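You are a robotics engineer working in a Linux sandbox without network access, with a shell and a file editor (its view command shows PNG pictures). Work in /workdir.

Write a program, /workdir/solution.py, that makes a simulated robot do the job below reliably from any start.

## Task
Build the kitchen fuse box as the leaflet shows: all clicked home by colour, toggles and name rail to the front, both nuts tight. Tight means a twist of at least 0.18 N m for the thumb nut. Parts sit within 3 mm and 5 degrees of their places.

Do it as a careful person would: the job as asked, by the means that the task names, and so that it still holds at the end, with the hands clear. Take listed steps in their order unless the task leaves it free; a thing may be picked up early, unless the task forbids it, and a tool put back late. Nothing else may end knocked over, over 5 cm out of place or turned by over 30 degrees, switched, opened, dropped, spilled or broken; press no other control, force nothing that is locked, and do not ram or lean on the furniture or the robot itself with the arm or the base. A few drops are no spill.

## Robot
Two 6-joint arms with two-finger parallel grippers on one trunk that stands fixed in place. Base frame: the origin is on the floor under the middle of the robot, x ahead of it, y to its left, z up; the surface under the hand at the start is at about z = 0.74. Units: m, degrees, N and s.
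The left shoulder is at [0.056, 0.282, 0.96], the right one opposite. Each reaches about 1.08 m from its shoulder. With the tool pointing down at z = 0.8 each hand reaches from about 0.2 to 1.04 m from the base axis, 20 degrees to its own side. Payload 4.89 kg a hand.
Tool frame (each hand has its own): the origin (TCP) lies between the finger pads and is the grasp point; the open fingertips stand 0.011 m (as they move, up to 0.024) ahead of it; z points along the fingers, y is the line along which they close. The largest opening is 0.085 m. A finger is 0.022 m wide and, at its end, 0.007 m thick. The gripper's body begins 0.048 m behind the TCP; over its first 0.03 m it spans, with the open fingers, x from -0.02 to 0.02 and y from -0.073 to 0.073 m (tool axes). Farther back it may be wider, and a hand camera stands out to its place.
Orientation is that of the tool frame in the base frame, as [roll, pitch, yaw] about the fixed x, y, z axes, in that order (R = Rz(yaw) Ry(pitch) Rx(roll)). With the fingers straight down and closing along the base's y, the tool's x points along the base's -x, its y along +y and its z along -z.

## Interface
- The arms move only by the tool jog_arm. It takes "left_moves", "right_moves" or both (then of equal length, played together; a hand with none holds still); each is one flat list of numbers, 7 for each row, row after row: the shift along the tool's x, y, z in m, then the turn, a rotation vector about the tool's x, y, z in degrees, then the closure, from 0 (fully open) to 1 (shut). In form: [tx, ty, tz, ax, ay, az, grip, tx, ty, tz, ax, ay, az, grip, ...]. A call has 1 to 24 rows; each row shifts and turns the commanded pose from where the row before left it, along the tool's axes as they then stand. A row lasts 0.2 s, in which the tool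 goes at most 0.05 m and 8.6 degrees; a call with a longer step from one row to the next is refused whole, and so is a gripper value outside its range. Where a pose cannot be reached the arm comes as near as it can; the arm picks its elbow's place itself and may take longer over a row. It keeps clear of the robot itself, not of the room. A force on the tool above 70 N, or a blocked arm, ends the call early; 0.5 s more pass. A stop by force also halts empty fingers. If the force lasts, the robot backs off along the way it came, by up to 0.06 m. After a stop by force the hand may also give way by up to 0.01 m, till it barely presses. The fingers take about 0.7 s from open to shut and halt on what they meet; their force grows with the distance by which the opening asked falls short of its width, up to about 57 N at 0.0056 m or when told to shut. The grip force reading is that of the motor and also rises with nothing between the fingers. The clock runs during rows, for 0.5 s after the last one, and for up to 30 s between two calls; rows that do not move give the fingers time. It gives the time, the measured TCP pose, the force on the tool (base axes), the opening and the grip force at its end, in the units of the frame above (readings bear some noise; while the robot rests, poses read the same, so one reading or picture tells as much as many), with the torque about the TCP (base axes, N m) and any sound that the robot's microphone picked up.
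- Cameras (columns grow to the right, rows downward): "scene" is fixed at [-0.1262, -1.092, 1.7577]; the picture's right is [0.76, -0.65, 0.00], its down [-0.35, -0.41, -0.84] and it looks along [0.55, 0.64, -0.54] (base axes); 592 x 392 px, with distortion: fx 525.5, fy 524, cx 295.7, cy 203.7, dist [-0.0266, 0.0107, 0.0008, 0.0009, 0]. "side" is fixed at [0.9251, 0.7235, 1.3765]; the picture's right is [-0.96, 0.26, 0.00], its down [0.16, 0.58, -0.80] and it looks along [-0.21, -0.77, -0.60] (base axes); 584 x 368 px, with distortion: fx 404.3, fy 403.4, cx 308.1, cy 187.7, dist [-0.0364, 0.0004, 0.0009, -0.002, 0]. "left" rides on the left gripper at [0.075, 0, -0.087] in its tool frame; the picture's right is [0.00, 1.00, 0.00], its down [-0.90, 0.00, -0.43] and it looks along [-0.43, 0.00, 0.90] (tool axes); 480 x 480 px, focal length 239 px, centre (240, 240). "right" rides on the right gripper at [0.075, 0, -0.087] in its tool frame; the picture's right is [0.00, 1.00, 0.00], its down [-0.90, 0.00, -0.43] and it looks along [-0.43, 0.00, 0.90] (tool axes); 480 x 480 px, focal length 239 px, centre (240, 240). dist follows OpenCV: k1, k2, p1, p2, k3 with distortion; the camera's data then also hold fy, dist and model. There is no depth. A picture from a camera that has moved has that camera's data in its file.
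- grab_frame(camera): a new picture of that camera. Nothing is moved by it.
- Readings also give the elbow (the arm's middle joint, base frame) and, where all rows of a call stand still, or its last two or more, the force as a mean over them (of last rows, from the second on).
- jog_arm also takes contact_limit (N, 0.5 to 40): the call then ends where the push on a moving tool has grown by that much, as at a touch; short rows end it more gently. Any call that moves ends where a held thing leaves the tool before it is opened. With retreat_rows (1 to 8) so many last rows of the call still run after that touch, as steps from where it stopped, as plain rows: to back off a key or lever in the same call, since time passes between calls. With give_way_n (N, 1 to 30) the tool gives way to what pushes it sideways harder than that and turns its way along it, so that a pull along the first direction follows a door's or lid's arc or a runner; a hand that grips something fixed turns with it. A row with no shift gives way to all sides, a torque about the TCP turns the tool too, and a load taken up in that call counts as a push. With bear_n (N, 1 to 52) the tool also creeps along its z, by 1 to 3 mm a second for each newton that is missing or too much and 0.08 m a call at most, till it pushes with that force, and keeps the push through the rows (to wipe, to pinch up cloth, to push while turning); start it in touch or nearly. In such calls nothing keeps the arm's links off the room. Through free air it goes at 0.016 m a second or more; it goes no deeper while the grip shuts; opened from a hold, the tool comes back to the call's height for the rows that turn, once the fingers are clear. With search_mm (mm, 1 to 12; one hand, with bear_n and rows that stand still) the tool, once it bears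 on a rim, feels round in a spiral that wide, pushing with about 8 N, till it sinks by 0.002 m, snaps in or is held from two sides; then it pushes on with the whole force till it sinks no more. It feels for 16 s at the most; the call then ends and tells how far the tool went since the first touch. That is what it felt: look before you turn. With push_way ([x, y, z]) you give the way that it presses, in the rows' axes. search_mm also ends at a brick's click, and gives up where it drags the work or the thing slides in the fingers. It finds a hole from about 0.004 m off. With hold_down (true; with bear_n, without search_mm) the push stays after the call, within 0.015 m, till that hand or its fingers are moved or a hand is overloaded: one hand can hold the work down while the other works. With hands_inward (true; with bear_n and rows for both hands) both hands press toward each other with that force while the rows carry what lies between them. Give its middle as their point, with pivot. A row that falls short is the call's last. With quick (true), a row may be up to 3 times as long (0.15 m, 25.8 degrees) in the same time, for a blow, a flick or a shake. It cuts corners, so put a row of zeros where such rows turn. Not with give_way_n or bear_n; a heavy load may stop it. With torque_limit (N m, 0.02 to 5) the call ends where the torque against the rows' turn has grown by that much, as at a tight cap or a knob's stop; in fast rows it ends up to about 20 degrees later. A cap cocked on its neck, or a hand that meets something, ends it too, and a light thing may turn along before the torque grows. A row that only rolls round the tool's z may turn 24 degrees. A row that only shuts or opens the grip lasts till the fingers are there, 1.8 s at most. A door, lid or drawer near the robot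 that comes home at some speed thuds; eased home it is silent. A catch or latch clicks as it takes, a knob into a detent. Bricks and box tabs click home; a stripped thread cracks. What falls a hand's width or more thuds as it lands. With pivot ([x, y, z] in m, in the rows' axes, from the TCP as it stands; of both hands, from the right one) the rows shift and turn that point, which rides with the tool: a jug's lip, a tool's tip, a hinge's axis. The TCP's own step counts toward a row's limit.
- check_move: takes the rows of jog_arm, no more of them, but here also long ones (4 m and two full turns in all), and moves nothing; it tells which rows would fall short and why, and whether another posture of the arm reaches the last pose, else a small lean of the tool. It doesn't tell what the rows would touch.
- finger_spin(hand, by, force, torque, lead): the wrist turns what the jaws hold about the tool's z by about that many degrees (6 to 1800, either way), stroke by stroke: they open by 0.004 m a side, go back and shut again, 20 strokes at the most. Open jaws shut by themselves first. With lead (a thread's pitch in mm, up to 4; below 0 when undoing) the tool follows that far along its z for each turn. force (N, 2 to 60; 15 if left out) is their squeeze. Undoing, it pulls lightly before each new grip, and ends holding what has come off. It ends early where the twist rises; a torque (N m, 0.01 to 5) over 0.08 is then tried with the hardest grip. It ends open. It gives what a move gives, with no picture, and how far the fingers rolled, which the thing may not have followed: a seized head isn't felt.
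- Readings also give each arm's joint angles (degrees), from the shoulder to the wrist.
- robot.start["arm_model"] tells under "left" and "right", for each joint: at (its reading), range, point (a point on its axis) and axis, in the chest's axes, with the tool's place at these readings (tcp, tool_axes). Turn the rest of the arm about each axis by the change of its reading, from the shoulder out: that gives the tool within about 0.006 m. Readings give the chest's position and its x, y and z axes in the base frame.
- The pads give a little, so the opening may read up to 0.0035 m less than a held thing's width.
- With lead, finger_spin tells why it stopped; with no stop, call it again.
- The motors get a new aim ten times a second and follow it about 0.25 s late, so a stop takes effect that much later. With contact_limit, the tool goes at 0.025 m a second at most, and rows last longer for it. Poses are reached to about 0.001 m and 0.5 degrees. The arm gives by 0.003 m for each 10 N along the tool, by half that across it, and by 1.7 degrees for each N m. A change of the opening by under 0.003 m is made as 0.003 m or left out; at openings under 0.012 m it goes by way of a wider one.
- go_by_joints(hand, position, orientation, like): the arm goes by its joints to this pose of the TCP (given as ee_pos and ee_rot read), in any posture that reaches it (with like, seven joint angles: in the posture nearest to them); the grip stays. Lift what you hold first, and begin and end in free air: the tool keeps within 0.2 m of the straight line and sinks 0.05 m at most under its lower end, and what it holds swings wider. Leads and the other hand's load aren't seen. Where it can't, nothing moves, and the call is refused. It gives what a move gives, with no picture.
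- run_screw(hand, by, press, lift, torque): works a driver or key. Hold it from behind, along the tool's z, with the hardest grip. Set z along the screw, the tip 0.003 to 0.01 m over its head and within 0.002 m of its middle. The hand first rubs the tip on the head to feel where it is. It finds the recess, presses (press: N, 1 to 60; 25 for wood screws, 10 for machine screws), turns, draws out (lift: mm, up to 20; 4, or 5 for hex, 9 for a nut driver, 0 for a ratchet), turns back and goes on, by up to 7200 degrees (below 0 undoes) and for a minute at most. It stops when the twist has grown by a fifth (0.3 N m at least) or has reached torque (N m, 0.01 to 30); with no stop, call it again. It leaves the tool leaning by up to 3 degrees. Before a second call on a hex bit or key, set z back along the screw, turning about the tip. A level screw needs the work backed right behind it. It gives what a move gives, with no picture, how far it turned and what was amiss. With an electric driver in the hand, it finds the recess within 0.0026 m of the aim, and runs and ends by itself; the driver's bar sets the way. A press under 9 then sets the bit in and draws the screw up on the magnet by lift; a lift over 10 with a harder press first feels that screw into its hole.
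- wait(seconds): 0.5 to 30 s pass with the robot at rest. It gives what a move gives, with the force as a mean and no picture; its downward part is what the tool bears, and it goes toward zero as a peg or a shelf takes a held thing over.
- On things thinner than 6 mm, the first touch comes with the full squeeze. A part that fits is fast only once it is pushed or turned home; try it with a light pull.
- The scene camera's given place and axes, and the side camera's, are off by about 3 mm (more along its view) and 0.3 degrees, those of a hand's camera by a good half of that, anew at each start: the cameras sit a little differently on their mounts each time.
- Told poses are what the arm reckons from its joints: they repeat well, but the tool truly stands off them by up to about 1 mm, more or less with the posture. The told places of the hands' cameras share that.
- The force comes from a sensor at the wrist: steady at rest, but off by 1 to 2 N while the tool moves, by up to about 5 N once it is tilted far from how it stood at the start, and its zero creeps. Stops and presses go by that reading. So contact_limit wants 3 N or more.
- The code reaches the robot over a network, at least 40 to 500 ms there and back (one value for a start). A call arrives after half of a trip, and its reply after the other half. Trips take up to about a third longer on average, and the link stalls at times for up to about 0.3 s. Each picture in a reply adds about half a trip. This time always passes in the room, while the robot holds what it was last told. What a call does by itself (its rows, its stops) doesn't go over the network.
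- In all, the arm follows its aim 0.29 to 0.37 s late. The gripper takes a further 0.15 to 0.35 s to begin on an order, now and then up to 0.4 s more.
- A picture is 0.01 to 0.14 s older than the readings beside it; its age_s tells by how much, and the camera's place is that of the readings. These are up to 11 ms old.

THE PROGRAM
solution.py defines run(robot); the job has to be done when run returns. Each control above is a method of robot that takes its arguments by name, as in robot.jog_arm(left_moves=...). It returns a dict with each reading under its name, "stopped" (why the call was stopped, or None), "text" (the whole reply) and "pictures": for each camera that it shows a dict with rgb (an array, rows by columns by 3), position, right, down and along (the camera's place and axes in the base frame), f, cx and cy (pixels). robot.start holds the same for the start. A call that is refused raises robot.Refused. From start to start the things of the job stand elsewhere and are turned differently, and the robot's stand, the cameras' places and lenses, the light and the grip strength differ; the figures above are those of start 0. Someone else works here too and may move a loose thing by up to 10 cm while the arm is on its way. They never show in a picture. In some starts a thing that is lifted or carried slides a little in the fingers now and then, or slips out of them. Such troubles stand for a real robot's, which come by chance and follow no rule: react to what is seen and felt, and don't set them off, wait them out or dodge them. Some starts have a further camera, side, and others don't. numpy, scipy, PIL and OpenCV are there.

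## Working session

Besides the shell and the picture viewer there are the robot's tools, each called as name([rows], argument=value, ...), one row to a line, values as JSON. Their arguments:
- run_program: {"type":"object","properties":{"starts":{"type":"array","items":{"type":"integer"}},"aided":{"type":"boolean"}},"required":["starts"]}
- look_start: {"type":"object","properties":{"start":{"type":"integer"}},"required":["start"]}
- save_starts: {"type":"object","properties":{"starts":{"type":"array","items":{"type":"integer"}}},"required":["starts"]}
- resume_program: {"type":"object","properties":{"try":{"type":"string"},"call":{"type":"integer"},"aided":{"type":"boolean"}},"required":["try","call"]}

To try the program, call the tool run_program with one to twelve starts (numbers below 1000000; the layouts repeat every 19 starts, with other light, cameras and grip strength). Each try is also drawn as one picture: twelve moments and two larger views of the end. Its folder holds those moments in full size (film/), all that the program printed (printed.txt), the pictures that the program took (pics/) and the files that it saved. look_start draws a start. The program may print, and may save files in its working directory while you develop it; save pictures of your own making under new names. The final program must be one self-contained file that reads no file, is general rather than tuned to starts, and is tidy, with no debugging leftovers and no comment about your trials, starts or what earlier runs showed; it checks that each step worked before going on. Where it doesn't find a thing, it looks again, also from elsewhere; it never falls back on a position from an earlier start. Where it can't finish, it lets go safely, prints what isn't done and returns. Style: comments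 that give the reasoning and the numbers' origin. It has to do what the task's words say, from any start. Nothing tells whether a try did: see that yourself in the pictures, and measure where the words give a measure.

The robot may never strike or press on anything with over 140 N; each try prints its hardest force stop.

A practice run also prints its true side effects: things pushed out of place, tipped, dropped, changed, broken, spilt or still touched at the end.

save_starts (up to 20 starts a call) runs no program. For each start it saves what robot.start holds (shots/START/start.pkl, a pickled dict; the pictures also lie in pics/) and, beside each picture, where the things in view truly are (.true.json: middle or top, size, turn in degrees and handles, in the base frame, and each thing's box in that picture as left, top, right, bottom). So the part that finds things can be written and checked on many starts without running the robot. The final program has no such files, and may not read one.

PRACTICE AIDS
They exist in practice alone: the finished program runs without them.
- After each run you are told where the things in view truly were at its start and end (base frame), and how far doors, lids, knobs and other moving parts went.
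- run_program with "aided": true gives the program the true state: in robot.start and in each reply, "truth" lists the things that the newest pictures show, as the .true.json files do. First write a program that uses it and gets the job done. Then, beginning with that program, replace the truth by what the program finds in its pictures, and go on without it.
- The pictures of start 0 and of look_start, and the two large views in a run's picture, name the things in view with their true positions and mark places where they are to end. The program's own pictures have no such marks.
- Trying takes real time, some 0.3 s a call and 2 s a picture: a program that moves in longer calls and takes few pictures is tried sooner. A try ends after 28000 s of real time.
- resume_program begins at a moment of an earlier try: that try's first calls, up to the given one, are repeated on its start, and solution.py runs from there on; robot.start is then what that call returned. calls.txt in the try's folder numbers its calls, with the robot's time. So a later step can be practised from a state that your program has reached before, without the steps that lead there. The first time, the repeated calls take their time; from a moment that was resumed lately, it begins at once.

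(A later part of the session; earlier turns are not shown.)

```bash
cd /workdir; cat src/e_vision.py; cat dev/wrap.py dev/lg.sh dev/b.sh
```

```text
# ---------------------------------------------------------------------------------------------------- seeing
# Things are found in two stages: templates of their view from above are run over the picture, then each good
# match is fitted by its edges and judged by how well its edges and colours agree with the picture.

def tint(rgb):
    """Log brightness and two log colour ratios, which do not change with the amount of light."""
    log = np.log(np.maximum(rgb, 0) + 8)
    return np.stack([log.mean(-1), log[..., 0] - log[..., 1], log[..., 2] - log[..., 1]], -1)


def likeness(seen, expected):
    """From 0 to 1, how like an expected tint a seen one is. Shade and glare change hue least and brightness most."""
    size = np.linalg.norm(expected[..., 1:], axis=-1)
    way, change = unit(expected[..., 1:] + 1e-6), seen - expected
    along = (change[..., 1] * way[..., 0] + change[..., 2] * way[..., 1]) / (0.11 + 0.3 * size)
    across = (change[..., 1] * way[..., 1] - change[..., 2] * way[..., 0]) / (0.11 + 0.1 * size)
    return np.exp(-0.5 * (along ** 2 + across ** 2 + (change[..., 0] / 0.42) ** 2))


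def trace(scene, origin, ways):
    """For rays into a scene of (shape, pose): the distance, colour and normal at the first hit, and whose it is."""
    depth, owner = np.full(len(ways), 1e5), np.full(len(ways), -1)
    colour, normal = np.tile(np.array(COLOURS["table"], float), (len(ways), 1)), np.zeros((len(ways), 3))
    for i, (shape, frame) in enumerate(scene):
        start, local = apply(inverse(frame), origin), ways @ frame[:3, :3]
        middle = shape.middle - start
        near = np.flatnonzero(middle @ middle - (local @ middle) ** 2 < shape.radius ** 2)
        if len(near):
            reach, face = shape.cast(start, local[near])
            first = reach < depth[near]
            near, face = near[first], face[first]
            depth[near], owner[near] = reach[first], i
            colour[near], normal[near] = shape.colours[shape.solid_of[face]], shape.normals[face] @ frame[:3, :3].T
    return depth, colour, normal, owner


def shaded(colour, normal):
    """The light comes from above: upright faces show about three quarters as bright."""
    return colour * (0.75 + 0.25 * np.maximum(normal[:, 2:], 0))


class Picture:
    """A hand camera's picture, evened out for light, with the camera's pose and the part that the hand leaves free."""

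    def __init__(self, shot, mount, opening):
        axes = Rotation.from_matrix(np.stack([shot["right"], shot["down"], shot["along"]], 1)).as_matrix()
        self.tool = pose(np.multiply(shot["position"], 1000), axes) @ inverse(CAMERA)
        self.camera = self.tool @ mount
        self.eye = self.camera[:3, 3]
        self.focal, self.centre = shot["f"], np.array([shot["cx"], shot["cy"]]) - 0.5
        self.free = np.ones(shot["rgb"].shape[:2], np.uint8)
        for corners, _ in hand_solids(opening)[:9]:
            cv2.fillConvexPoly(self.free, cv2.convexHull(self.project(apply(self.tool, corners)).astype(np.int32)), 0)
        self.free = cv2.erode(self.free, np.ones((5, 5), np.uint8), borderValue=0)
        # Table, plate, cover and paper are all light grey, and some of them fill a part of every picture.
        rgb = shot["rgb"].astype(np.float32)
        samples = cv2.blur(rgb, (3, 3))[::4, ::4][self.free[::4, ::4] > 0]
        tints = tint(samples)
        pale = np.linalg.norm(tints[:, 1:], axis=1) < 0.3
        pale &= tints[:, 0] > np.percentile(tints[:, 0], 95) - 0.5
        self.rgb = rgb * (np.float32((176, 180, 178)) / np.median(samples[pale] if pale.any() else samples, axis=0))
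        self.smooth = cv2.GaussianBlur(self.rgb, (0, 0), 0.8)

    def project(self, points):
        local = apply(inverse(self.camera), points)
        return self.focal * local[:, :2] / np.maximum(local[:, 2:], 5) + self.centre

    def rays(self, pixels):
        return unit(np.c_[(pixels - self.centre) / self.focal, np.ones(len(pixels))]) @ self.camera[:3, :3].T

    def shows(self, pixels):
        column, row = np.clip(np.round(pixels), 0, np.subtract(self.free.shape[::-1], 1)).astype(int).T
        return self.free[row, column] > 0

    @staticmethod
    def sample(image, pixels):
        pixels = pixels.astype(np.float32)
        return cv2.remap(image, pixels[..., 0], pixels[..., 1], cv2.INTER_CUBIC, borderMode=cv2.BORDER_REPLICATE)

    def crossings(self, points, ways):
        """For points on edges: their pixels, the edges' normals in the picture, and pixels per mm across the edge."""
        pixels = self.project(points)
        along = unit(self.project(points + 0.5 * ways) - pixels)
        normals = np.c_[-along[:, 1], along[:, 0]]
        gain = np.stack([dot(self.project(points + 0.1 * axis) - pixels, normals) for axis in np.eye(3)], 1) / 0.1
        return pixels, normals, gain

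    def steps(self, pixels, normals, contrast, reach):
        """Looks across each edge for steps in colour: where they are, to a fraction of a pixel, and how clear (1 is plain).

        Where a strong contrast is expected, only steps that go the expected way count.
        """
        offsets = np.arange(-reach - 1.5, reach + 1.6, 0.5)
        along = normals[:, ::-1] * (1, -1)
        line = pixels[:, None] + offsets[:, None] * normals[:, None]
        colours = sum(self.sample(self.rgb, line + side * along[:, None]) for side in (-1.5, -0.5, 0.5, 1.5)) / 4
        change = colours[:, 4:] - colours[:, :-4] + colours[:, 3:-1] - colours[:, 1:-3]
        strong = np.linalg.norm(contrast, axis=1, keepdims=True) > 0.45
        slope = np.where(strong, dot(change, unit(contrast)[:, None]), np.linalg.norm(change, axis=2))
        before, peak, after = slope[:, :-2], slope[:, 1:-1], slope[:, 2:]
        place = offsets[3:-3] + 0.25 * np.clip((before - after) / np.minimum(before - 2 * peak + after, -1e-6), -1, 1)
        level = colours[:, 3:-3].mean(2) + 25
        return place, np.where((peak >= before) & (peak > after), np.maximum(peak / level - 0.07, 0) / 0.3, 0)


def most_met(clearness, effects, reach):
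    """Of several trial moves, given by how far each shifts every edge, how well each lands the edges on steps."""
    met = cv2.dilate(clearness.astype(np.float32), np.ones((1, 5)))
    index = np.clip(np.round(2 * (effects + reach)), 0, met.shape[1] - 1).astype(int)
    return met[np.arange(len(met))[:, None], index].mean(0)


def find_mount(shot):
    """The camera's place on the hand, from the light strips on the sides of the open fingers; the nominal one if unclear.

    Each strip lies between a dark pad and a dark finger, so its long edges show on any background. Its rear end
    and the pad's tip show in most lights. A mark is a point, the way of its edge and the way to the lighter side.
    """
    inner, outer, rear = 43.75, 48.85, -26.5
    marks = [((11, side * y, z), Z, side * np.sign(47 - y) * Y) for side in (-1, 1) for y in (inner, outer) for z in range(-24, -6, 2)]
    marks += [((11, side * y, rear), Y, Z) for side in (-1, 1) for y in np.linspace(inner + 1.5, outer - 1.5, 9)]
    marks += [((x, side * OPEN / 2, 11), X, Z) for side in (-1, 1) for x in np.linspace(-6, 6, 9)]
    points, ways, inward = np.array(marks, float).transpose(1, 0, 2)
    picture, mount = Picture(shot, CAMERA, OPEN), CAMERA
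    for reach in (16, 2):
        picture.camera = picture.tool @ mount
        pixels, normals, gain = picture.crossings(apply(picture.tool, points), ways @ picture.tool[:3, :3].T)
        gain = gain @ picture.tool[:3, :3]
        place, clearness = picture.steps(pixels, normals, np.sign(dot(gain, inward))[:, None] * np.ones(3), reach)
        trials = np.array(list(itertools.product(np.linspace(-0.3, 0.3, 21) * reach, repeat=3)))
        shift = trials[most_met(np.tanh(clearness / 2), -gain @ trials.T, reach).argmax()] * (reach > 2)
        for tolerance in (2, 1, 0.5):
            trust = np.tanh(clearness) / (1 + ((place + (gain @ shift)[:, None]) / tolerance) ** 2) ** 2
            misses, weights = place[np.arange(len(place)), trust.argmax(1)], np.sqrt(trust.max(1))
            shift = np.linalg.lstsq(-gain * weights[:, None], misses * weights, rcond=None)[0]
        mount = shifted(mount, shift)
    return mount if weights[:36].mean() > 0.6 and weights[36:].mean() > 0.4 else CAMERA


def outline(picture, shape, frame, scene):
    """The edge points of a shape that should show in the picture, with the contrast expected across each."""
    points, ways = apply(frame, shape.edge_points), shape.edge_ways @ frame[:3, :3].T
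    distance = np.linalg.norm(points - picture.eye, axis=1)
    chosen = np.flatnonzero(picture.shows(picture.project(points)) & (np.abs(dot(ways, points - picture.eye)) < 0.93 * distance))
    chosen = chosen[::len(chosen) // 700 + 1]
    pixels, normals, _ = picture.crossings(points[chosen], ways[chosen])
    sides = np.vstack([pixels + offset * normals for offset in (-0.25, 0.25, -1.5, 1.5)])
    depth, colour, normal, _ = trace([(shape, frame)] + scene, picture.eye, picture.rays(sides))
    depth, colour = depth.reshape(4, -1), np.log(shaded(colour, normal) + 8).reshape(4, -1, 3)
    normal = normal.reshape(4, -1, 3)
    contrast = colour[1] - colour[0]
    real = (np.abs(contrast).max(1) > 0.02) | (dot(normal[0], normal[1]) < 0.85) | (np.abs(depth[0] - depth[1]) > 4)
    alone = (np.abs(colour[2:] - colour[:2]).max((0, 2)) < np.maximum(0.1, 0.4 * np.abs(contrast).max(1)))
    keep = (np.abs(depth[:2].min(0) - distance[chosen]) < 0.012 * distance[chosen]) & real & alone
    return chosen[keep], contrast[keep]


def fit(picture, shape, frame, scene, spread, reach=5, axes=np.eye(3)):
    """Moves a shape till its edges lie on those in the picture.

    spread: how far the given pose may be off, along and about the axes. reach: the same in pixels.
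    """
    moved = np.zeros(6)
    for stage, span in enumerate((reach, 3, 2)):
        if stage < 2:
            chosen, contrast = outline(picture, shape, frame, scene)
        if len(chosen) < 12:
            break
        points, middle = apply(frame, shape.edge_points[chosen]), apply(frame, shape.middle)
        pixels, normals, gain = picture.crossings(points, shape.edge_ways[chosen] @ frame[:3, :3].T)
        place, clearness = picture.steps(pixels, normals, contrast, span)
        clearness = np.tanh(clearness) * np.clip(np.linalg.norm(contrast, axis=1, keepdims=True) / 0.6, 0.3, 1)
        effect = np.c_[gain @ axes, np.radians(np.cross(points - middle, gain) @ axes)]
        # A point is good to about 0.5 pixels, and all points of one edge share an error of about 0.3.
        _, edge, lengths = np.unique(shape.ends[chosen] @ (1, 10000), return_inverse=True, return_counts=True)
        worth = 1 / (0.5 ** 2 + lengths[edge] * 0.3 ** 2)
        expected, each = np.zeros(len(chosen)), np.arange(len(chosen))
        if stage == 0:
            # First the one shift in the picture that meets most steps, so that parallel edges are not mixed up.
            shifts = np.array(list(itertools.product(np.arange(-span, span + 0.1), repeat=2)))
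            votes = most_met(clearness * worth[:, None], normals @ shifts.T, span) * (1 - 0.08 * (shifts ** 2).sum(1) / span ** 2)
            expected = normals @ shifts[votes.argmax()]
        for tolerance in ((2.5, 2, 1.5, 1), (1.5, 1, 0.7), (0.7, 0.5))[stage]:
            trust = clearness / (1 + ((place - expected[:, None]) / tolerance) ** 2) ** 2
            best = trust.argmax(1)
            weights = trust[each, best] * worth
            change = np.linalg.solve(effect.T * weights @ effect + np.diag(np.power(spread, -2.0)),
                                     effect.T @ (weights * place[each, best]) - moved / np.square(spread))
            expected = effect @ change
        moved += change
        frame = shifted(turned(frame, axes @ change[3:], middle), axes @ change[:3])
    return frame


def judged(picture, kind, frame, scene):
    """How well the picture bears out a pose, from 0 to 1; which share of the part it shows; and the pose itself."""
    shape = kind.shape
    corners = picture.project(apply(frame, shape.corners))
    low, high = np.maximum(corners.min(0), -200), np.minimum(corners.max(0), 700)
    chosen, contrast = outline(picture, shape, frame, scene)
    if len(chosen) < 12:
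        return 0.0, 0.0, frame
    grid = np.stack(np.meshgrid(*np.linspace(low, high, 34).T), -1).reshape(-1, 2)
    depth, colour, normal, owner = trace([(kind.plain, frame)], picture.eye, picture.rays(grid))
    own = np.flatnonzero(owner == 0)
    seen = own[picture.shows(grid[own]) & (trace(scene, picture.eye, picture.rays(grid[own]))[0] > depth[own] - 1)]
    if len(seen) < 12:
        return 0.0, 0.0, frame
    # Each material has its say, so that a toggle or a brass strip on the wrong side tells.
    alike = likeness(tint(picture.sample(picture.smooth, grid[seen][None])[0]), tint(shaded(colour[seen], normal[seen])))
    _, material, counts = np.unique(colour[seen] @ (1, 1e3, 1e6), return_inverse=True, return_counts=True)
    colours = np.exp(np.average(np.log(0.01 + np.bincount(material, alike) / counts), weights=np.sqrt(counts)))
    pixels, normals, _ = picture.crossings(apply(frame, shape.edge_points[chosen]), shape.edge_ways[chosen] @ frame[:3, :3].T)
    place, clearness = picture.steps(pixels, normals, contrast, 2)
    edges = np.average((np.minimum(1, 2 * clearness) * np.exp(-0.5 * (place / 0.8) ** 2)).max(1),
                       weights=np.clip(np.linalg.norm(contrast, axis=1) / 0.6, 0.15, 1))
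    judged.last = edges, colours  #D
    return edges * np.sqrt(colours), len(seen) / len(own), frame


CELL, LEVEL, WAYS = 2.5, 5.0, 12  # the template search's steps: mm across, mm up, and edge directions per half turn


def spread_out(points, count):
    """The indices of that many points, each as far as can be from those before it."""
    chosen, distance = [], np.full(len(points), np.inf)
    for _ in range(count):
        chosen.append(distance.argmax())
        distance = np.minimum(distance, np.linalg.norm(points - points[chosen[-1]], axis=1))
    return np.array(chosen)


@functools.lru_cache(maxsize=None)
def template(kind, rest):
    """What shows of a resting part from straight above: 40 edge points with their headings, 40 coloured points."""
    frame, eye = kind.rests[rest], 1e4 * Z
    scene = [(kind.plain, frame)]
    points, ways = apply(frame, kind.plain.edge_points), kind.plain.edge_ways @ frame[:3, :3].T
    sides = [trace(scene, eye, unit(points + s * np.cross(Z, ways) - eye)) for s in (-1.2, 1.2)]
    heights = [np.where(owner == 0, eye[2] - depth, -5) for depth, _, _, owner in sides]
    differ = (np.abs(sides[0][1] - sides[1][1]).max(1) > 35) | (np.minimum(*heights) < 0)
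    edges = np.flatnonzero(differ & (np.abs(np.maximum(*heights) - points[:, 2]) < 3) & (np.abs(ways[:, 2]) < 0.8))
    edges = edges[spread_out(points[edges], 40)]
    grid = np.stack(np.meshgrid(*np.linspace(points.min(0), points.max(0), 42)[1:-1, :2].T, [0]), -1).reshape(-1, 3)
    depth, colour, _, owner = trace(scene, eye, unit(grid - eye))
    grid, colour = (eye + unit(grid - eye) * depth[:, None])[owner == 0], colour[owner == 0]
    materials, material, counts = np.unique(colour, axis=0, return_inverse=True, return_counts=True)
    # Strong colours and small patches get more than their share, as they tell most.
    shares = np.sqrt(counts) * (0.5 + np.linalg.norm(tint(materials)[:, 1:], axis=1))
    faces = [(point, tuple(materials[i])) for i, count in enumerate(np.floor(40 * shares / shares.sum()).astype(int)) if count
             for point in grid[material == i][np.linspace(0, counts[i] - 1, count + 2).astype(int)[1:-1]]]
    return points[edges], np.degrees(np.arctan2(ways[edges, 1], ways[edges, 0])), faces


class Overhead:
    """A picture as seen from straight above, level by level, between two corners in x and y."""

    def __init__(self, picture, low, high, floor):
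        self.picture, self.low, self.floor = picture, np.array(low[:2]), floor
        self.size = tuple(int(n) for n in np.subtract(high[:2], low[:2]) // CELL + 1)
        blur = max(0.5, 0.4 * CELL * picture.focal / abs(picture.eye[2] - floor))
        self.source = np.dstack([tint(cv2.GaussianBlur(picture.rgb, (0, 0), blur)), picture.free])
        self.layers, self.maps = {}, {}

    def layer(self, level):
        """At one height: the tints, what is hidden, and the edges' strength and doubled direction."""
        if level not in self.layers:
            picture = self.picture
            corner = np.array([*self.low, self.floor + level * LEVEL])
            to_camera = picture.camera[:3, :3].T @ np.stack([CELL * X, CELL * Y, corner - picture.eye], 1)
            lens = np.array([[picture.focal, 0, picture.centre[0]], [0, picture.focal, picture.centre[1]], [0, 0, 1]])
            flat = cv2.warpPerspective(self.source, lens @ to_camera, self.size, flags=cv2.INTER_LINEAR | cv2.WARP_INVERSE_MAP)
            ahead = np.add.outer(to_camera[2, 1] * np.arange(self.size[1]), to_camera[2, 0] * np.arange(self.size[0])) + to_camera[2, 2] > 0
            hidden = cv2.erode(flat[..., 3] * ahead, np.ones((3, 3))) < 0.99
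            dx, dy = (cv2.Sobel(flat[..., :3], cv2.CV_32F, *order, scale=0.25) for order in ((1, 0), (0, 1)))
            power = dot(dx, dx) + dot(dy, dy) + 1e-6
            self.layers[level] = flat[..., :3], hidden, np.tanh(power / 0.02), (dot(dy, dy) - dot(dx, dx)) / power, -2 * dot(dx, dy) / power
        return self.layers[level]

    def map(self, level, what):
        """From 0 to 3, how well each cell suits an edge (what: its direction's number) or a face (what: its colour)."""
        if (level, what) not in self.maps:
            tints, hidden, strength, cosine, sine = self.layer(level)
            if isinstance(what, tuple):
                suits = likeness(tints, tint(np.float32(what)))
            else:
                along = np.maximum(np.float32(np.cos(2 * np.pi * what / WAYS)) * cosine + np.float32(np.sin(2 * np.pi * what / WAYS)) * sine, 0)
                suits = cv2.dilate(strength * along ** 2, cv2.getStructuringElement(cv2.MORPH_CROSS, (3, 3)))
            suits = (3.49 * suits + 0.3).astype(np.uint8)
            suits[hidden] = 1
            self.maps[level, what] = np.pad(suits, 70)
        return self.maps[level, what]

    def matches(self, kind, rest, count):
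        """The poses at which a resting part's template matches best, each with its score from 0 to 1."""
        points, headings, faces = template(kind, rest)
        points = np.vstack([points] + [point for point, _ in faces])
        levels = np.round(points[:, 2] / LEVEL).astype(int).tolist()
        step = min(12, np.degrees(2.4 * CELL / np.linalg.norm(points[:, :2], axis=1).max()))
        yaws = [0] if kind.round and not rest else np.arange(0, 360, step)
        width, height = self.size
        best, best_yaw = np.zeros((height, width), np.uint8), np.zeros((height, width), np.uint8)
        for i, yaw in enumerate(yaws):
            cells = (np.round(points @ turn(yaw * Z).T / CELL).astype(int) + 70).tolist()
            whats = (np.round((headings + yaw) * WAYS / 180).astype(int) % WAYS).tolist() + [colour for _, colour in faces]
            total = np.zeros_like(best)
            for (x, y, _), level, what in zip(cells, levels, whats):
                total += self.map(level, what)[y:y + height, x:x + width]
            best_yaw[total > best] = i
            np.maximum(best, total, out=best)
        found = []
        for _ in range(count):
            y, x = np.unravel_index(best.argmax(), best.shape)
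            place = (*(self.low + CELL * np.array([x, y])), self.floor)
            found.append((best[y, x] / 3 / len(points), pose(place, turn(yaws[best_yaw[y, x]] * Z)) @ kind.rests[rest]))
            cv2.circle(best, (int(x), int(y)), int(0.35 * kind.shape.radius / CELL) + 3, 0, -1)
        return found


def ground_under(points, scene):
    """The height of the highest thing under (or over) each point."""
    above = points.mean(0) + 1e4 * Z
    ways = unit(points - above)
    return above[2] + ways[:, 2] * trace(scene, above, ways)[0]


def rested(picture, kind, frame, scene):
    """A pose moved along the line of sight, which keeps its look, till it stands on what is under it.

    Also tells whether that is level all over. The part's rim is left out, as it may seem to overlap a neighbour.
    """
    for _ in range(3):
        middle, points = apply(frame, kind.centre), apply(frame, kind.bulk.edge_points)
        if kind is BUSBAR and frame[2, 2] > 0.97:  # in its rest, it hangs by its flange
            points = apply(frame, list(itertools.product(range(-60, 61, 20), (-9, 0), [8])))
        points[:, :2] += (middle - points)[:, :2] * np.minimum(1, 3.5 / (np.linalg.norm((middle - points)[:, :2], axis=1, keepdims=True) + 1e-9))
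        ground = ground_under(points, scene)
        rise = np.clip(np.percentile(ground - points[:, 2], 98), -40, 90)
        frame = shifted(frame, (middle - picture.eye) * rise / (middle - picture.eye)[2])
    return frame, np.ptp(ground) < 2


def lookalikes(kind, frame):
    """A pose, and those turned by half a turn that have the same outline but differ in a toggle, rail or strip."""
    middle, frames = apply(frame, kind.shape.middle), [frame]
    for axis in (frame[:3, 2], Z):
        other = turned(frame, 180 * axis, middle)
        if all(apart(known @ twin, other)[1] > 40 for known in frames for twin in kind.twins):
            frames.append(other)
    return frames


def best_of(results):
    return max(results, key=lambda result: result[0])


def levelled(kind, frame):
    """The nearest pose in which the part could lie on a level top."""
    ups = [twin[:3, :3].T @ rest[2, :3] for rest in kind.rests for twin in kind.twins]
    up = frame[:3, :3] @ max(ups, key=lambda up: up @ frame[2, :3])
    return turned(frame, np.degrees(np.arccos(min(1, up[2]))) * unit(np.cross(up, Z)), apply(frame, kind.centre))


def fit_lying(picture, kind, frame, scene, reach=5):
    """Fits a part that lies about as posed, either way round. Gives the score, the share seen and the pose.

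    One picture tells little about distance and tilt, so these are taken from what the part lies on. It is taken
    to be tilted if it lies across a step and the picture suggests it, or else if the picture leaves no doubt.
    """
    spin = 0.01 if kind.round and frame[2, 2] > 0.9 else 8
    start = rested(picture, kind, levelled(kind, frame), scene)[0]
    result = best_of(judged(picture, kind, fit(picture, kind.shape, other, scene, (8, 8, 0.3, 0.2, 0.2, spin), reach), scene)
                     for other in lookalikes(kind, start))
    if not 0.2 < result[0] < 0.85:
        return result
    loose = result[2]
    for spread in (6, 3, 0.5):
        loose = rested(picture, kind, fit(picture, kind.shape, loose, scene, (6, 6, spread, 7, 7, spin), 4), scene)[0]
    tilted = judged(picture, kind, loose, scene)
    return tilted if tilted[0] > result[0] * (1.35 if rested(picture, kind, result[2], scene)[1] else 1.08) else result


def fit_held(picture, kind, frame, scene):
    """Fits a part between the pads, where it can only slide down and swing. It is taken to have stayed put unless
    the picture clearly says otherwise, as one picture tells little about a move along the line of sight.
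    """
    axes, stiff = picture.tool[:3, :3], np.array((1, 1, 1, 1, 0.1, 0.01) if kind.round else 1)
    result = judged(picture, kind, fit(picture, kind.shape, frame, scene, stiff * (0.5, 0.3, 0.5, 0.6, 1.5, 0.4), 4, axes), scene)
    pads = apply(picture.tool, 15 * Z)
    starts = [shifted(turned(frame, swing * axes[:, 1], pads), -drop * Z) for swing in (0, -8, 8, -18, 18) for drop in (0, 5, 11)]
    other = best_of(judged(picture, kind, fit(picture, kind.shape, start, scene, stiff * (1.2, 0.3, 3, 0.8, 4, 0.4), 8, axes), scene)
                    for start in starts)
    log('   held %.2f other %.2f moved' % (result[0], other[0]), axes.T @ (result[2] - frame)[:3, 3], axes.T @ (other[2] - frame)[:3, 3], axes.T @ turn_of(other[2] @ inverse(frame)))  #D
    return other if other[0] > 1.15 * result[0] + 0.03 else result


# ---- dev logging
import time as _time, traceback as _tb
np.set_printoptions(precision=2, suppress=True, linewidth=200)
_LIMIT = 950
_S = dict(t=0, calls=0, truth=None, pics=2, out=None)
def log(*a):
    if a[0] == 'TROUBLE': _S['tr'] = _S.get('tr', 0) + 1
    if _S['out'] is None: _S['out'] = open('log.txt', 'w')
    print('%6.1f c%d' % (_S['t'], _S['calls']), *[round(float(x), 2) if isinstance(x, (float, np.floating)) else x for x in a], file=_S['out'], flush=True)
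_NAMES = {'cover': 'fuse box cover', 'yellow breaker': 'hob breaker', 'blue breaker': 'appliance breaker', 'grey breaker': 'socket breaker', 'red breaker': 'light breaker', 'busbar': 'comb busbar'}
def note(job, picture):
    import pickle
    arm = job.arm; w = job.world
    st = dict(side=arm.side, mount=arm.mount, opening=arm.opening, site=w.site, box=w.box.frame, done=job.done, load=arm.load and arm.load.kind.name, hold=arm.hold,
              parts=[(p.kind.name, p.frame) for p in w.parts], truth=_S['truth'], t=_S['t'], pic=_S['pics'], tool=picture.tool)
    with open('notes.pkl', 'ab') as f: pickle.dump(st, f)
    msg = ''
    if arm.load is not None and _S['truth']:
        k = arm.load.kind; mid = apply(arm.load.frame, k.shape.middle)
        c = [t for t in _S['truth'] if t['name'] == _NAMES.get(k.name, k.name)]
        if c:
            t = min(c, key=lambda t: np.linalg.norm(np.array(t['centre']) * 1000 - mid))
            msg = ('true-est', arm.tool[:3, :3].T @ (np.array(t['centre']) * 1000 - mid), 'tilt', t['tilt'])
    log('  pic', _S['pics'], arm.side, *msg)
class _Spy:
    def __init__(s, r): s.r = r; s.start = r.start; s.Refused = r.Refused
    def __getattr__(s, n):
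        def f(**k):
            if _S['t'] > _LIMIT or _S.get('tr', 0) > 7: raise SystemError('dev limit')
            r = getattr(s.r, n)(**k); _S['calls'] += 1
            if 't' in r: _S['t'] = r['t']
            if n == 'grab_frame': _S['truth'] = r.get('truth'); _S['pics'] += 1
            if r.get('stopped') and 'changed by as much' not in r['stopped']: log('  STOP', r['stopped'])
            if 'heard' in r.get('text', '') and 'snap' not in r['text']: log('  HEARD', [l for l in r['text'].splitlines() if 'heard' in l])
            return r
        return f
_run = run
def run(robot):
    try: _run(_Spy(robot))
    except Exception: log(_tb.format_exc()); print(_tb.format_exc()[-100:])
    log('END cpu', _time.process_time())
#!/bin/bash
# lg.sh run [from-t] [to-t] [grep -v pattern]
sed '/Traceback/,$d' /workdir/runs/$1/log.txt | awk -v a=${2:-0} -v b=${3:-9999} '$1>=a && $1<=b' | grep -Ev "${4:-XXXX}" | sed -E 's/ +/ /g; s/\[ /[/g; s/ \]/]/g; s/^ //; s/\.[0-9] c[0-9]+//; s/-0\.([] ])/0\1/g; s/([0-9])\.([] ])/\1\2/g; s/(\.[0-9])[0-9]([] ][^a-z0-9]|\])/\1\2/g; s/stopped in row//; s/; the commanded pose is now the measured one//' | cut -c1-170
#!/bin/bash
# b.sh extra-files... : all of src + extras -> solution.py
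cd /workdir; cat src/*.py "$@" > solution.py
```

```bash
cd /workdir; ls runs runs/009_start51; dev/lg.sh 009_start51 0 9999 'press|eased|found|  off|  at |  pic [0-9]+ (left|right)$' | head -150
```

```text
runs:
002_start0
003_start0
004_start2
005_start2
005_start3
007_start19
007_start20
007_start23
007_start24
007_start25
007_start26
007_start27
007_start28
007_start30
007_start33
007_start35
007_start36
008_start38
008_start40
008_start44
008_start47
009_start51
009_start56
009_start57
009_start59
009_start63
009_start66

runs/009_start51:
calls.txt
film
film.png
log.txt
notes.pkl
pics
printed.txt
solution.py
3 STEP neutral bar
5 find_box 0.83 1.0 [806.2 -1.66 750.7]
25 plan neutral bar left put (0, 0) cost 138 tests 63/7056 room 2.8 2.8 zone 1 lean 30 30 w 70.0 85.0 80 tip [0 1.35 8.2]
29 review neutral bar 0.69 1.0 [0.08 0 0.0] [0 0.0 -0.1]
35 shut 69.8 [0.0 -0.9 0.7]
35 pic 8 left true-est [2 -1.2 -0.5] tilt 90
40 pic 9 left true-est [1.55 0.2 -0.0] tilt 90
40 held 0.79 other 0.85 moved [0.38 0 0.3] [0.37 0.0 -1.3] [0.25 20.0 -0.0]
43 put [-0.88 0.5 -0.2] [0.3 -0.5 1.7]
45 plan neutral bar left put (0, 0) cost 97 tests 73/244 room 2.1 3.5 zone 1 lean 60 30 w 70.0 85.0 80 tip [0 4.61 8.9]
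50 TROUBLE the left hand was stopped on its way: out of reach
51 plan neutral bar left put (0, 0) cost 100 tests 77/244 room 2.1 3.5 zone 1 lean 60 30 w 70.0 85.0 80 tip [0 4.61 8.9]
52 TROUBLE the left hand was stopped on its way: out of reach
54 plan neutral bar left put (0, 0) cost 103 tests 3/244 room 1.6 2.0 zone 1 lean 40 50 w 70.0 85.0 80 tip [0 1.65 10.3]
55 review neutral bar 0.70 1.0 [2.65 0.3 -0.0] [0 0 0.2]
61 shut 69.8 [0.36 1.02 0.0]
61 pic 11 left true-est [-1.0 -0.0 -0.2] tilt 90
69 pic 12 left true-est [0.3 -1.9 -0.1] tilt 0
69 held 0.65 other 0.66 moved [-0.3 0.0 -0.4] [1.38 0.0 -1.7] [-0.06 7.51 0.0]
72 put [-0.2 -0.27 0.1] [0.5 -1.6 2.5]
75 plan neutral bar left seat (0, 0) cost 26 tests 28/1802 room 6.0 3.1 zone 0 lean 0 0 w 14.0 30 24 tip [0 0 9]
80 review neutral bar 0.66 1.0 [0.2 -0.3 0.0] [-0.01 0.0 -0.0]
84 shut 14.0 [0.45 0.42 1.0]
84 pic 14 left true-est [-1.27 0.38 0.8] tilt 0
89 pic 15 left true-est [-1.2 -0.99 1.2] tilt 0
89 box 0.60 0.7 [-1.2 -0.19 0.9] [0 -0.1 -0.2]
89 held 0.56 other 0.57 moved [-0.2 -0.0 -0.2] [-0.49 0 0.0] [-0.05 0.5 -0.1]
91 pic 16 left true-est [-0.6 -1.17 1.6] tilt 1
91 box 0.54 0.6 [-1.2 -0.28 0.8] [0 -0.0 -0.2]
91 held 0.53 other 0.54 moved [0.07 0 0.0] [0.48 0.0 -0.2] [-0.01 0.4 -0.0]
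94 contact [0.2 -0.5 5.6] [0.82 1.42 1.7]
103 STOP  2 (left hand): it sank and bears again, or is held from two sides
103 searched [-0.8 -1.59 1.4]  2 (left hand): it sank and bears again, or is held from two sides
108 STEP earth bar
108 plan earth bar left put (0, 0) cost 156 tests 62/9485 room 2.1 2.1 zone 2 lean 30 30 w 22.0 38 32 tip [4.95 0.57 11]
116 review earth bar 0.90 1.0 [-0.06 1.37 0.0] [0 0 -0.3]
121 shut 21.8 [-0.0 -1.52 1.3]
121 pic 19 left true-est [-0.14 0.58 0.5] tilt 90
127 pic 20 left true-est [-0.1 0.76 2.5] tilt 91
127 held 0.60 other 0.69 moved [0.4 -0.12 0.5] [-1.1 -0.16 1.9] [0.39 1.6 -0.2]
129 put [-0.27 0.25 2.1] [0.7 0 0.6]
132 plan earth bar left put (0, 0) cost 99 tests 2/271 room 1.6 2.0 zone 1 lean 40 50 w 70.0 85.0 80 tip [0 1.65 10.3]
136 review earth bar 0.68 1.0 [2.1 -0.7 -0.0] [0 0 -0.1]
142 shut 69.8 [0.86 1.45 0.1]
142 pic 22 left true-est [2.1 -0.81 2.6] tilt 90
149 pic 23 left true-est [1.9 -0.97 3.2] tilt 3
149 held 0.20 other 0.82 moved [-0.33 0 -0.4] [0.0 -0.04 4.5] [-0.0 -2.42 0.0]
153 put [0.3 -0.1 -0.1] [0.6 -1.9 1.3]
155 plan earth bar left seat (0, 0) cost 49 tests 131/2184 room 6.0 5.1 zone 0 lean 10 10 w 14.0 30 24 tip [-3.95 0 9.6]
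160 review earth bar 0.66 1.0 [0.15 1.9 -0.0] [0 0.0 -0.1]
165 shut 14.0 [0.6 0.56 0.4]
165 pic 25 left true-est [-1.76 0.49 0.9] tilt 1
171 pic 26 left true-est [-1.0 -0.74 0.8] tilt 1
171 box 0.64 0.3 [-1.2 -0.62 0.9] [-0.06 0.0 -0.2]
171 held 0.66 other 0.66 moved [-0.6 -0.0 -0.1] [-0.9 -0.03 0.2] [-0.1 -0.3 -0.1]
173 pic 27 left true-est [0.6 -0.98 1.0] tilt 0
173 box 0.56 0.3 [-1.1 -0.74 0.8] [-0.0 -0.0 -0.0]
173 held 0.66 other 0.67 moved [0.1 -0.02 0.0] [0.7 -0.0 -0.7] [-0.05 0.0 -0.1]
177 contact [-0.3 -0.74 1.2] [-0.52 0.65 1.0]
183 STEP earth leakage switch
183 plan earth leakage switch left seat (0, 0) cost 39 tests 2/1274 room 6.0 6.0 zone 0 lean 10 10 w 45.0 61 55 tip [-2.96 0 48.7]
186 review earth leakage switch 0.70 1.0 [0.74 0.22 0.1] [0.0 -0.01 0.0]
192 shut 44.9 [0.39 0.65 2.0]
192 pic 30 left true-est [1.1 -1.25 0.3] tilt 0
197 pic 31 left true-est [1.3 -0.7 -0.2] tilt 0
197 box 0.80 0.6 [-0.7 -0.31 0.1] [-0.03 0.0 -0.1]
197 held 0.59 other 0.60 moved [0.43 0.2 -0.0] [0.52 0.2 -0.1] [-0.37 0.1 -0.0]
202 pic 32 left true-est [0.8 -0.9 -0.1] tilt 1
202 box 0.73 0.6 [-0.9 -0.32 0.4] [0.0 -0.0 -0.2]
202 held 0.58 other 0.59 moved [0 -0.0 -0.2] [1.9 -0.0 -0.2] [-0.06 2.08 0.0]
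208 contact [-0.2 -0.52 1.4] [-0.84 0.33 2.1]
216 STEP yellow breaker
216 plan yellow breaker right seat (0, 0) cost 54 tests 80/618 room 6.0 6.0 zone 0 lean 0 0 w 45.0 61 55 tip [8 0 46.5]
227 review yellow breaker 0.68 1.0 [-1.5 -0.23 0.0] [-0.03 0 -0.0]
233 shut 44.9 [-0.0 -0.17 0.3]
233 pic 35 right true-est [2.0 -0.2 -0.7] tilt 0
238 pic 36 right true-est [2.2 -0.1 -0.3] tilt 0
238 box 0.76 0.7 [-0.3 -1.66 0.6] [-0.0 -0.0 -0.0]
238 held 0.65 other 0.67 moved [0.6 -0.0 -0.3] [0.8 -0.0 -0.7] [-0.1 -0.63 0.0]
243 pic 37 right true-est [0.99 0.6 -0.2] tilt 0
243 box 0.69 0.7 [-0.4 -1.46 0.7] [0.0 -0.1 0]
243 held 0.66 other 0.66 moved [0.34 0.0 -0.1] [0.39 0.0 -0.2] [-0.07 0.07 0.0]
248 contact [0.1 -0.19 1.5] [0.1 -0.14 1.5]
256 STEP blue breaker
256 plan blue breaker right seat (0, 0) cost 20 tests 48/698 room 6.0 6.0 zone 0 lean 0 0 w 45.0 61 55 tip [8 0 46.5]
259 review blue breaker 0.71 1.0 [-1.3 -0.39 0.0] [-0.1 0 -0.1]
265 shut 44.9 [0.0 -0.16 0.1]
265 pic 40 right true-est [1.4 -0.17 0.2] tilt 0
269 pic 41 right true-est [0.91 0.2 -0.5] tilt 0
269 box 0.73 0.7 [-0.5 -1.86 0.4] [0.0 -0.0 -0.0]
269 held 0.63 other 0.64 moved [0.3 -0.0 -0.6] [0.4 -0.0 -1.0] [-0.0 -0.1 -0.1]
275 pic 42 right true-est [0.39 0.33 0.4] tilt 0
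275 box 0.70 0.8 [-0.5 -1.59 0.8] [0.0 -0.0 -0.0]
275 held 0.61 other 0.62 moved [-0.12 0.03 0.1] [-0.08 0.02 0.0] [-0.0 -0.7 -0.0]
281 contact [-0.08 0.15 1.4] [-0.46 0.46 2.4]
287 STEP blue breaker
287 plan blue breaker right seat (0, 0) cost 22 tests 48/870 room 6.0 6.0 zone 0 lean 0 0 w 45.0 61 55 tip [8 0 46.5]
289 review blue breaker 0.69 1.0 [-0.9 -0.1 0.0] [-0.1 -0.0 -0.0]
295 shut 44.9 [-0.1 -0.31 0.2]
295 pic 45 right true-est [1.8 -0.81 0.2] tilt 0
300 pic 46 right true-est [1.32 0.21 10.0] tilt 2
300 box 0.71 0.8 [-0.4 -1.73 0.2] [0.0 -0.0 -0.0]
300 held 0.26 other 0.62 moved [0.9 -0.17 0.3] [-0.2 -0.21 10.2] [0.0 -1.7 -0.1]
306 pic 47 right true-est [0.54 0.54 0.0] tilt 0
306 box 0.71 0.8 [-0.3 -1.74 0.8] [-0.0 -0.0 -0.0]
306 held 0.61 other 0.67 moved [-0.1 -0.04 0.1] [1.1 -0.09 0.2] [0.04 1.06 0.1]
311 contact [-0.2 -0.42 1.2] [0.44 0.36 1.2]
317 STEP grey breaker
317 plan grey breaker right seat (0, 0) cost 20 tests 48/780 room 6.0 6.0 zone 0 lean 0 0 w 45.0 61 55 tip [8 0 46.5]
321 review grey breaker 0.70 1.0 [-1.4 -0.8 0.0] [-0.09 0.0 -0.1]
327 shut 44.9 [0.0 -0.3 -0.1]
327 pic 50 right true-est [1.7 -0.34 0.1] tilt 0
331 pic 51 right true-est [2.02 0.37 0.2] tilt 0
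331 box 0.71 0.8 [-0.2 -1.67 0.4] [0 -0.0 -0.0]
331 held 0.59 other 0.61 moved [0.8 -0.1 -0.3] [0.7 -0.1 -0.3] [0.0 -0.6 -0.0]
336 pic 52 right true-est [1.1 -0.2 -0.0] tilt 0
336 box 0.70 0.6 [-0.3 -1.56 0.8] [-0.0 -0.0 -0.0]
336 held 0.71 other 0.71 moved [-0.0 -0.04 0.0] [0.0 -0.0 -0.0] [0.1 -0.6 -0.0]
342 contact [-0.44 0 1.2] [-0.18 0.36 2.1]
348 STEP grey breaker
348 plan grey breaker right seat (0, 0) cost 37 tests 59/842 room 3.1 3.0 zone 0 lean 0 0 w 45.0 61 55 tip [4 0 57]
351 review grey breaker 0.73 1.0 [-1.38 0.1 -0.0] [-0.0 -0.03 0.0]
357 shut 44.9 [-0.03 0.13 0.1]
357 pic 55 right true-est [2.2 -0.2 -0.7] tilt 0
362 pic 56 right true-est [2 -0.0 -0.5] tilt 0
362 box 0.69 0.7 [-0.4 -1.71 0.4] [0.0 -0.06 0.0]
362 held 0.58 other 0.60 moved [1.13 0.0 -0.1] [1.32 0 -0.6] [-0.19 0.0 -0.1]
367 pic 57 right true-est [1.46 0.6 -0.1] tilt 0
367 box 0.67 0.5 [-0.5 -1.72 0.7] [-0.0 -0.05 0.0]
367 held 0.62 other 0.62 moved [0.64 0.0 -0.1] [0.8 -0.0 -0.2] [0.06 0.5 -0.1]
373 contact [-1.19 0.12 1.4] [-0.2 -0.2 2.3]
379 STEP red breaker
379 plan red breaker right seat (0, 0) cost 21 tests 46/842 room 6.0 6.0 zone 0 lean 0 0 w 45.0 61 55 tip [8 0 46.5]
382 review red breaker 0.70 1.0 [-1.07 0.24 0.0] [0.0 -0.02 0.1]
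388 shut 44.9 [-0.1 -0.03 0.3]
388 pic 60 right true-est [1.68 0 0.1] tilt 0
392 pic 61 right true-est [1.17 0.3 -0.2] tilt 0
392 box 0.62 0.6 [-0.2 -1.89 0.7] [-0.0 -0.02 0.0]
392 held 0.64 other 0.64 moved [0.5 -0.0 -0.4] [0.6 -0.0 -0.8] [-0.0 -0.0 -0.0]
398 pic 62 right true-est [1.2 -0.1 -0.1] tilt 0
398 box 0.63 0.4 [-0.4 -1.92 0.6] [-0.03 0.04 0.0]
398 held 0.65 other 0.65 moved [0.4 -0.0 -0.1] [0.4 -0.0 -0.3] [0.09 0.1 -0.0]
403 contact [-0.33 0.18 1.8] [-0.04 0.66 1.1]
409 STEP busbar
409 plan busbar left seat (0, 0) cost 54 tests 8/270 room 6.0 6.0 zone 0 lean 6 0 w 7.0 23 17 tip [0 -9.5 15]
419 review busbar 0.49 0.9 [0.11 1.4 -2.0] [2 5.1 -1.0]
424 shut 7.0 [-4.8 1.03 2.3]
424 pic 65 left true-est [30.8 -0.5 -0.6] tilt 2
429 pic 66 left true-est [29.9 -0.89 0.5] tilt 2
429 box 0.64 0.7 [-0.91 0.14 0.7] [-0.02 0.0 -0.2]
```

```bash
cd /workdir; dev/lg.sh 009_start51 409 9999 'eased|  off|  at |  pic [0-9]+ (left|right)$' | head -70; grep -n "found busbar" runs/009_*/log.txt; for s in 57 59 63 66; do grep -A12 "plan busbar" runs/009_start$s/log.txt | grep -E "plan|review|true-est" | head -4; done
```

```text
409 STEP busbar
409 plan busbar left seat (0, 0) cost 54 tests 8/270 room 6.0 6.0 zone 0 lean 6 0 w 7.0 23 17 tip [0 -9.5 15]
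419 review busbar 0.49 0.9 [0.11 1.4 -2.0] [2 5.1 -1.0]
424 shut 7.0 [-4.8 1.03 2.3]
424 pic 65 left true-est [30.8 -0.5 -0.6] tilt 2
429 pic 66 left true-est [29.9 -0.89 0.5] tilt 2
429 box 0.64 0.7 [-0.91 0.14 0.7] [-0.02 0.0 -0.2]
429 held 0.48 other 0.54 moved [0.21 0.1 -0.1] [-3.2 -0.03 0.2] [0.0 -6.78 0.0]
432 pic 67 left true-est [29.8 -1.48 0.3] tilt 3
432 box 0.63 0.7 [-0.99 0.03 0.9] [-0.0 -0.0 -0.2]
432 held 0.50 other 0.55 moved [-0.0 -0.0 -0.0] [-0.1 -0.0 -0.5] [-0.1 -0.5 -0.1]
438 contact [0.54 0.39 2.1] [0.3 -0.15 0.0]
439 press 14 [-1.7 -0.95 8.5] [-0.3 -0.4 -2.7] 
440 press 26 [-5.82 2.25 22.4] [-0.5 -0.4 -3.7] 
441 press 37 [-6.22 3.05 36.6] [-0.8 -0.3 -3.9] 
442 press 47 [-5.02 2.65 45.1] [-1.3 -0.1 -4.5] 
443 press 56 [-7.52 3.85 52.0] [-1.8 -0.3 -6] 
444 press 58 [-3.0 -0.05 56.1] [-2.1 -0.3 -6.2] 
448 pic 68 left true-est [30.2 -1.3 -3.3] tilt 2
448 box 0.59 0.7 [-0.91 0.37 0.9] [-0.0 -0.0 -0.2]
448 held 0.59 other 0.59 moved [0.0 -0.12 0.0] [0.0 -0.1 0.3] [-0.08 0.3 -0.1]
454 contact [0.1 -0.1 -2.9] [-1.2 -0.24 1.5]
455 press 14 [-4.31 1.36 13.3] [0 0 -0.2] 
456 press 26 [-5.61 3.66 26.0] [-0.2 -0.1 -0.2] 
457 press 37 [-7.01 2.56 36.7] [-0.3 -0.1 -0.3] 
458 press 47 [-6.21 1.66 45.5] [-0.7 0.2 -0.8] 
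459 press 56 [-3.71 0.46 54.3] [-0.9 0.1 -0.9] 
460 press 58 [-3.01 1.96 57.1] [-1.2 0.1 -1] 
464 pic 69 left true-est [31.2 -0.5 -3.1] tilt 1
464 box 0.60 0.7 [-0.62 0.5 0.7] [-0.08 0.0 -0.2]
464 held 0.59 other 0.59 moved [-0.0 -0.03 0.0] [-0.0 -0.02 0.3] [0.04 0.2 -0.0]
470 contact [1.24 1.03 3.6] [-1.7 -0.23 0.8]
471 press 14 [-1.5 -0.3 -0.5] [-1 0 -6.6] 
472 press 26 [-8.41 2.97 26.7] [-1.3 -0.1 -6.8] 
473 press 37 [-7.01 2.37 34.9] [-1.5 -0.1 -6.9] 
474 press 47 [-7.61 4.77 45.6] [-1.8 0 -7] 
475 press 56 [-3.51 1.27 54.0] [-2.1 0 -7.2] 
476 press 58 [-4.91 1.87 57.8] [-2.2 0 -7.3] 
480 pic 70 left true-est [30.1 -0.5 -3.3] tilt 1
480 box 0.63 0.7 [-0.86 0.88 0.8] [-0.0 -0.0 -0.2]
480 held 0.59 other 0.59 moved [-0.0 -0.02 0.0] [0.0 -0.01 0.3] [0.05 0.05 0]
486 contact [-0.5 -0.3 -3.3] [0.28 0.53 3.0]
487 press 14 [-3.32 1.73 14.9] [-0.1 0 -0.1] 
488 press 26 [-5.62 3.43 23.9] [0 0 0] 
490 press 37 [-4.52 0.03 35.4] [-0.3 0 -0.3] 
491 press 47 [-5.52 2.53 46.3] [-0.6 0.1 -0.6] 
492 press 56 [-3.62 2.03 54.9] [-0.9 0.1 -0.8] 
493 press 58 [-4.12 2.13 57.1] [-0.9 0.1 -0.9] 
497 TROUBLE the busbar does not go into its place
500 pic 71 left true-est [30.1 -0.4 -3.1] tilt 1
500 held 0.46 other 0.67 moved [0.15 0.1 -0.1] [-2.32 0.1 -3.8] [-0.0 -1.88 0.0]
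505 put [-0.24 0.23 9.8] [1 0.6 2.4]
507 plan busbar left seat (0, 0) cost 25 tests 8/258 room 6.0 6.0 zone 0 lean 0 0 w 7.0 23 17 tip [0 -9.5 15]
508 review busbar 0.38 0.9 [-3.5 -4.27 4.1] [14.34 4.21 178.8]
508 TROUBLE the busbar is not as it was seen
513 found busbar 0.5 [-312.5 -87.63 29.9] up [-0.0 -0.96 0.2]
513 plan busbar left put (0, 0) cost 81 tests 2/35703 room 6.0 6.0 zone 2 lean 18 23 w 13.0 29 23 tip [0.6 -5.83 14.5]
520 review busbar 0.45 1.0 [24.91 1.82 1.6] [-6.58 3.8 -179.5]
520 TROUBLE the busbar is not as it was seen
521 plan busbar right seat (0, 0) cost 114 tests 18/306 room 4.0 3.5 zone 0 lean 69 0 w 7.0 23 17 tip [0 -9.5 13.5]
534 review busbar 0.20 0.8 [-8.3 -1.83 1.4] [-167.78 0.01 64.9]
534 TROUBLE the busbar is not as it was seen
544 found busbar 0.4 [-311.4 -82.95 23.2] up [0 0 1]
544 plan busbar left seat (0, 0) cost 66 tests 6/244 room 6.0 6.0 zone 0 lean 0 0 w 7.0 23 17 tip [0 -9.5 15]
556 review busbar 0.44 0.9 [-0.11 3.3 -0.0] [-0.01 0 -0.0]
561 shut 0.0 [1.36 0.13 0.9]
561 TROUBLE the fingers have missed the busbar
564 plan busbar left seat (0, 0) cost 36 tests 2/242 room 4.0 3.5 zone 0 lean 0 0 w 7.0 23 17 tip [4 -9.5 13.5]
565 review busbar 0.47 0.9 [-0.15 4.04 0.0] [-0.02 0 -0.0]
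570 shut 0.0 [1.08 0.31 0.8]
runs/009_start51/log.txt:23:  25.4 c10    found busbar 0.47 [-285.5   -75.59   25.15] up [0.04 0.09 1.  ]
runs/009_start51/log.txt:312: 513.5 c331    found busbar 0.57 [-312.56  -87.63   29.93] up [-0.04 -0.96  0.29]
runs/009_start51/log.txt:323: 544.8 c343    found busbar 0.47 [-311.41  -82.95   23.22] up [0. 0. 1.]
runs/009_start56/log.txt:28:  49.9 c17    found busbar 0.86 [-317.34  -79.42   23.18] up [0. 0. 1.]
runs/009_start57/log.txt:20:  24.4 c10    found busbar 0.77 [-315.15  -79.63   23.24] up [0.   0.13 0.99]
runs/009_start59/log.txt:20:  20.2 c9    found busbar 0.74 [-313.05  -78.69   24.56] up [-0.02  0.02  1.  ]
runs/009_start63/log.txt:25:  42.4 c17    found busbar 0.82 [-314.91  -79.36   23.25] up [-0.    0.05  1.  ]
runs/009_start66/log.txt:22:  22.0 c9    found busbar 0.57 [-316.38  -79.14   23.61] up [0.01 0.01 1.  ]
 462.5 c269  plan busbar right seat (0, 0) cost 44 tests 6/272 room 6.0 6.0 zone 0 lean 7 0 w 7.0 23 17 tip [21.  -9.5 15. ]
 466.9 c271    review busbar 0.86 0.98 [-2.02 -1.14 -0.15] [0.08 7.46 0.11]
 468.5 c272  plan busbar left seat (0, 0) cost 56 tests 16/292 room 6.0 6.0 zone 0 lean 0 0 w 7.0 23 17 tip [ 0.  -9.5 15. ]
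 480.8 c276    review busbar 0.85 0.97 [0.6  1.24 0.04] [ 0.   -0.01  0.03]
 431.3 c220  plan busbar right seat (0, 0) cost 23 tests 6/456 room 6.0 6.0 zone 0 lean 2 0 w 7.0 23 17 tip [ 0.  -9.5 15. ]
 436.7 c222    review busbar 0.88 0.95 [-0.37  0.32 -1.35] [-1.43  1.39  0.23]
 436.7 c222    review thumb nut 0.09 0.98 [-1.74  2.02  0.01] [-0.  0.  0.]
 443.5 c226   pic 62 right true-est [ 1.61  0.2  -0.82] tilt 0
 490.6 c265  plan busbar right seat (0, 0) cost 23 tests 6/382 room 6.0 6.0 zone 0 lean 3 0 w 7.0 23 17 tip [ 0.  -9.5 15. ]
 495.7 c267    review busbar 0.84 0.94 [-0.94 -0.79 -0.06] [-0.04  2.82  0.17]
 502.2 c271   pic 75 right true-est [ 0.99 -0.66 -0.86] tilt 1
 508.1 c274   pic 76 right true-est [ 0.7  -0.23  0.04] tilt 1
 756.1 c341  plan busbar left seat (0, 0) cost 58 tests 24/168 room 6.0 6.0 zone 0 lean 1 0 w 7.0 23 17 tip [-4.  -9.5 15. ]
 768.0 c344    review thumb nut 0.50 0.97 [-1.11 -2.35 -0.02] [-0.04  0.02 -0.  ]
 768.0 c344    review busbar 0.87 0.97 [-2.05 -0.89 -0.41] [ 0.43  0.56 -0.53]
 775.3 c348   pic 90 left true-est [ 0.97  0.18 -0.73] tilt 2
```

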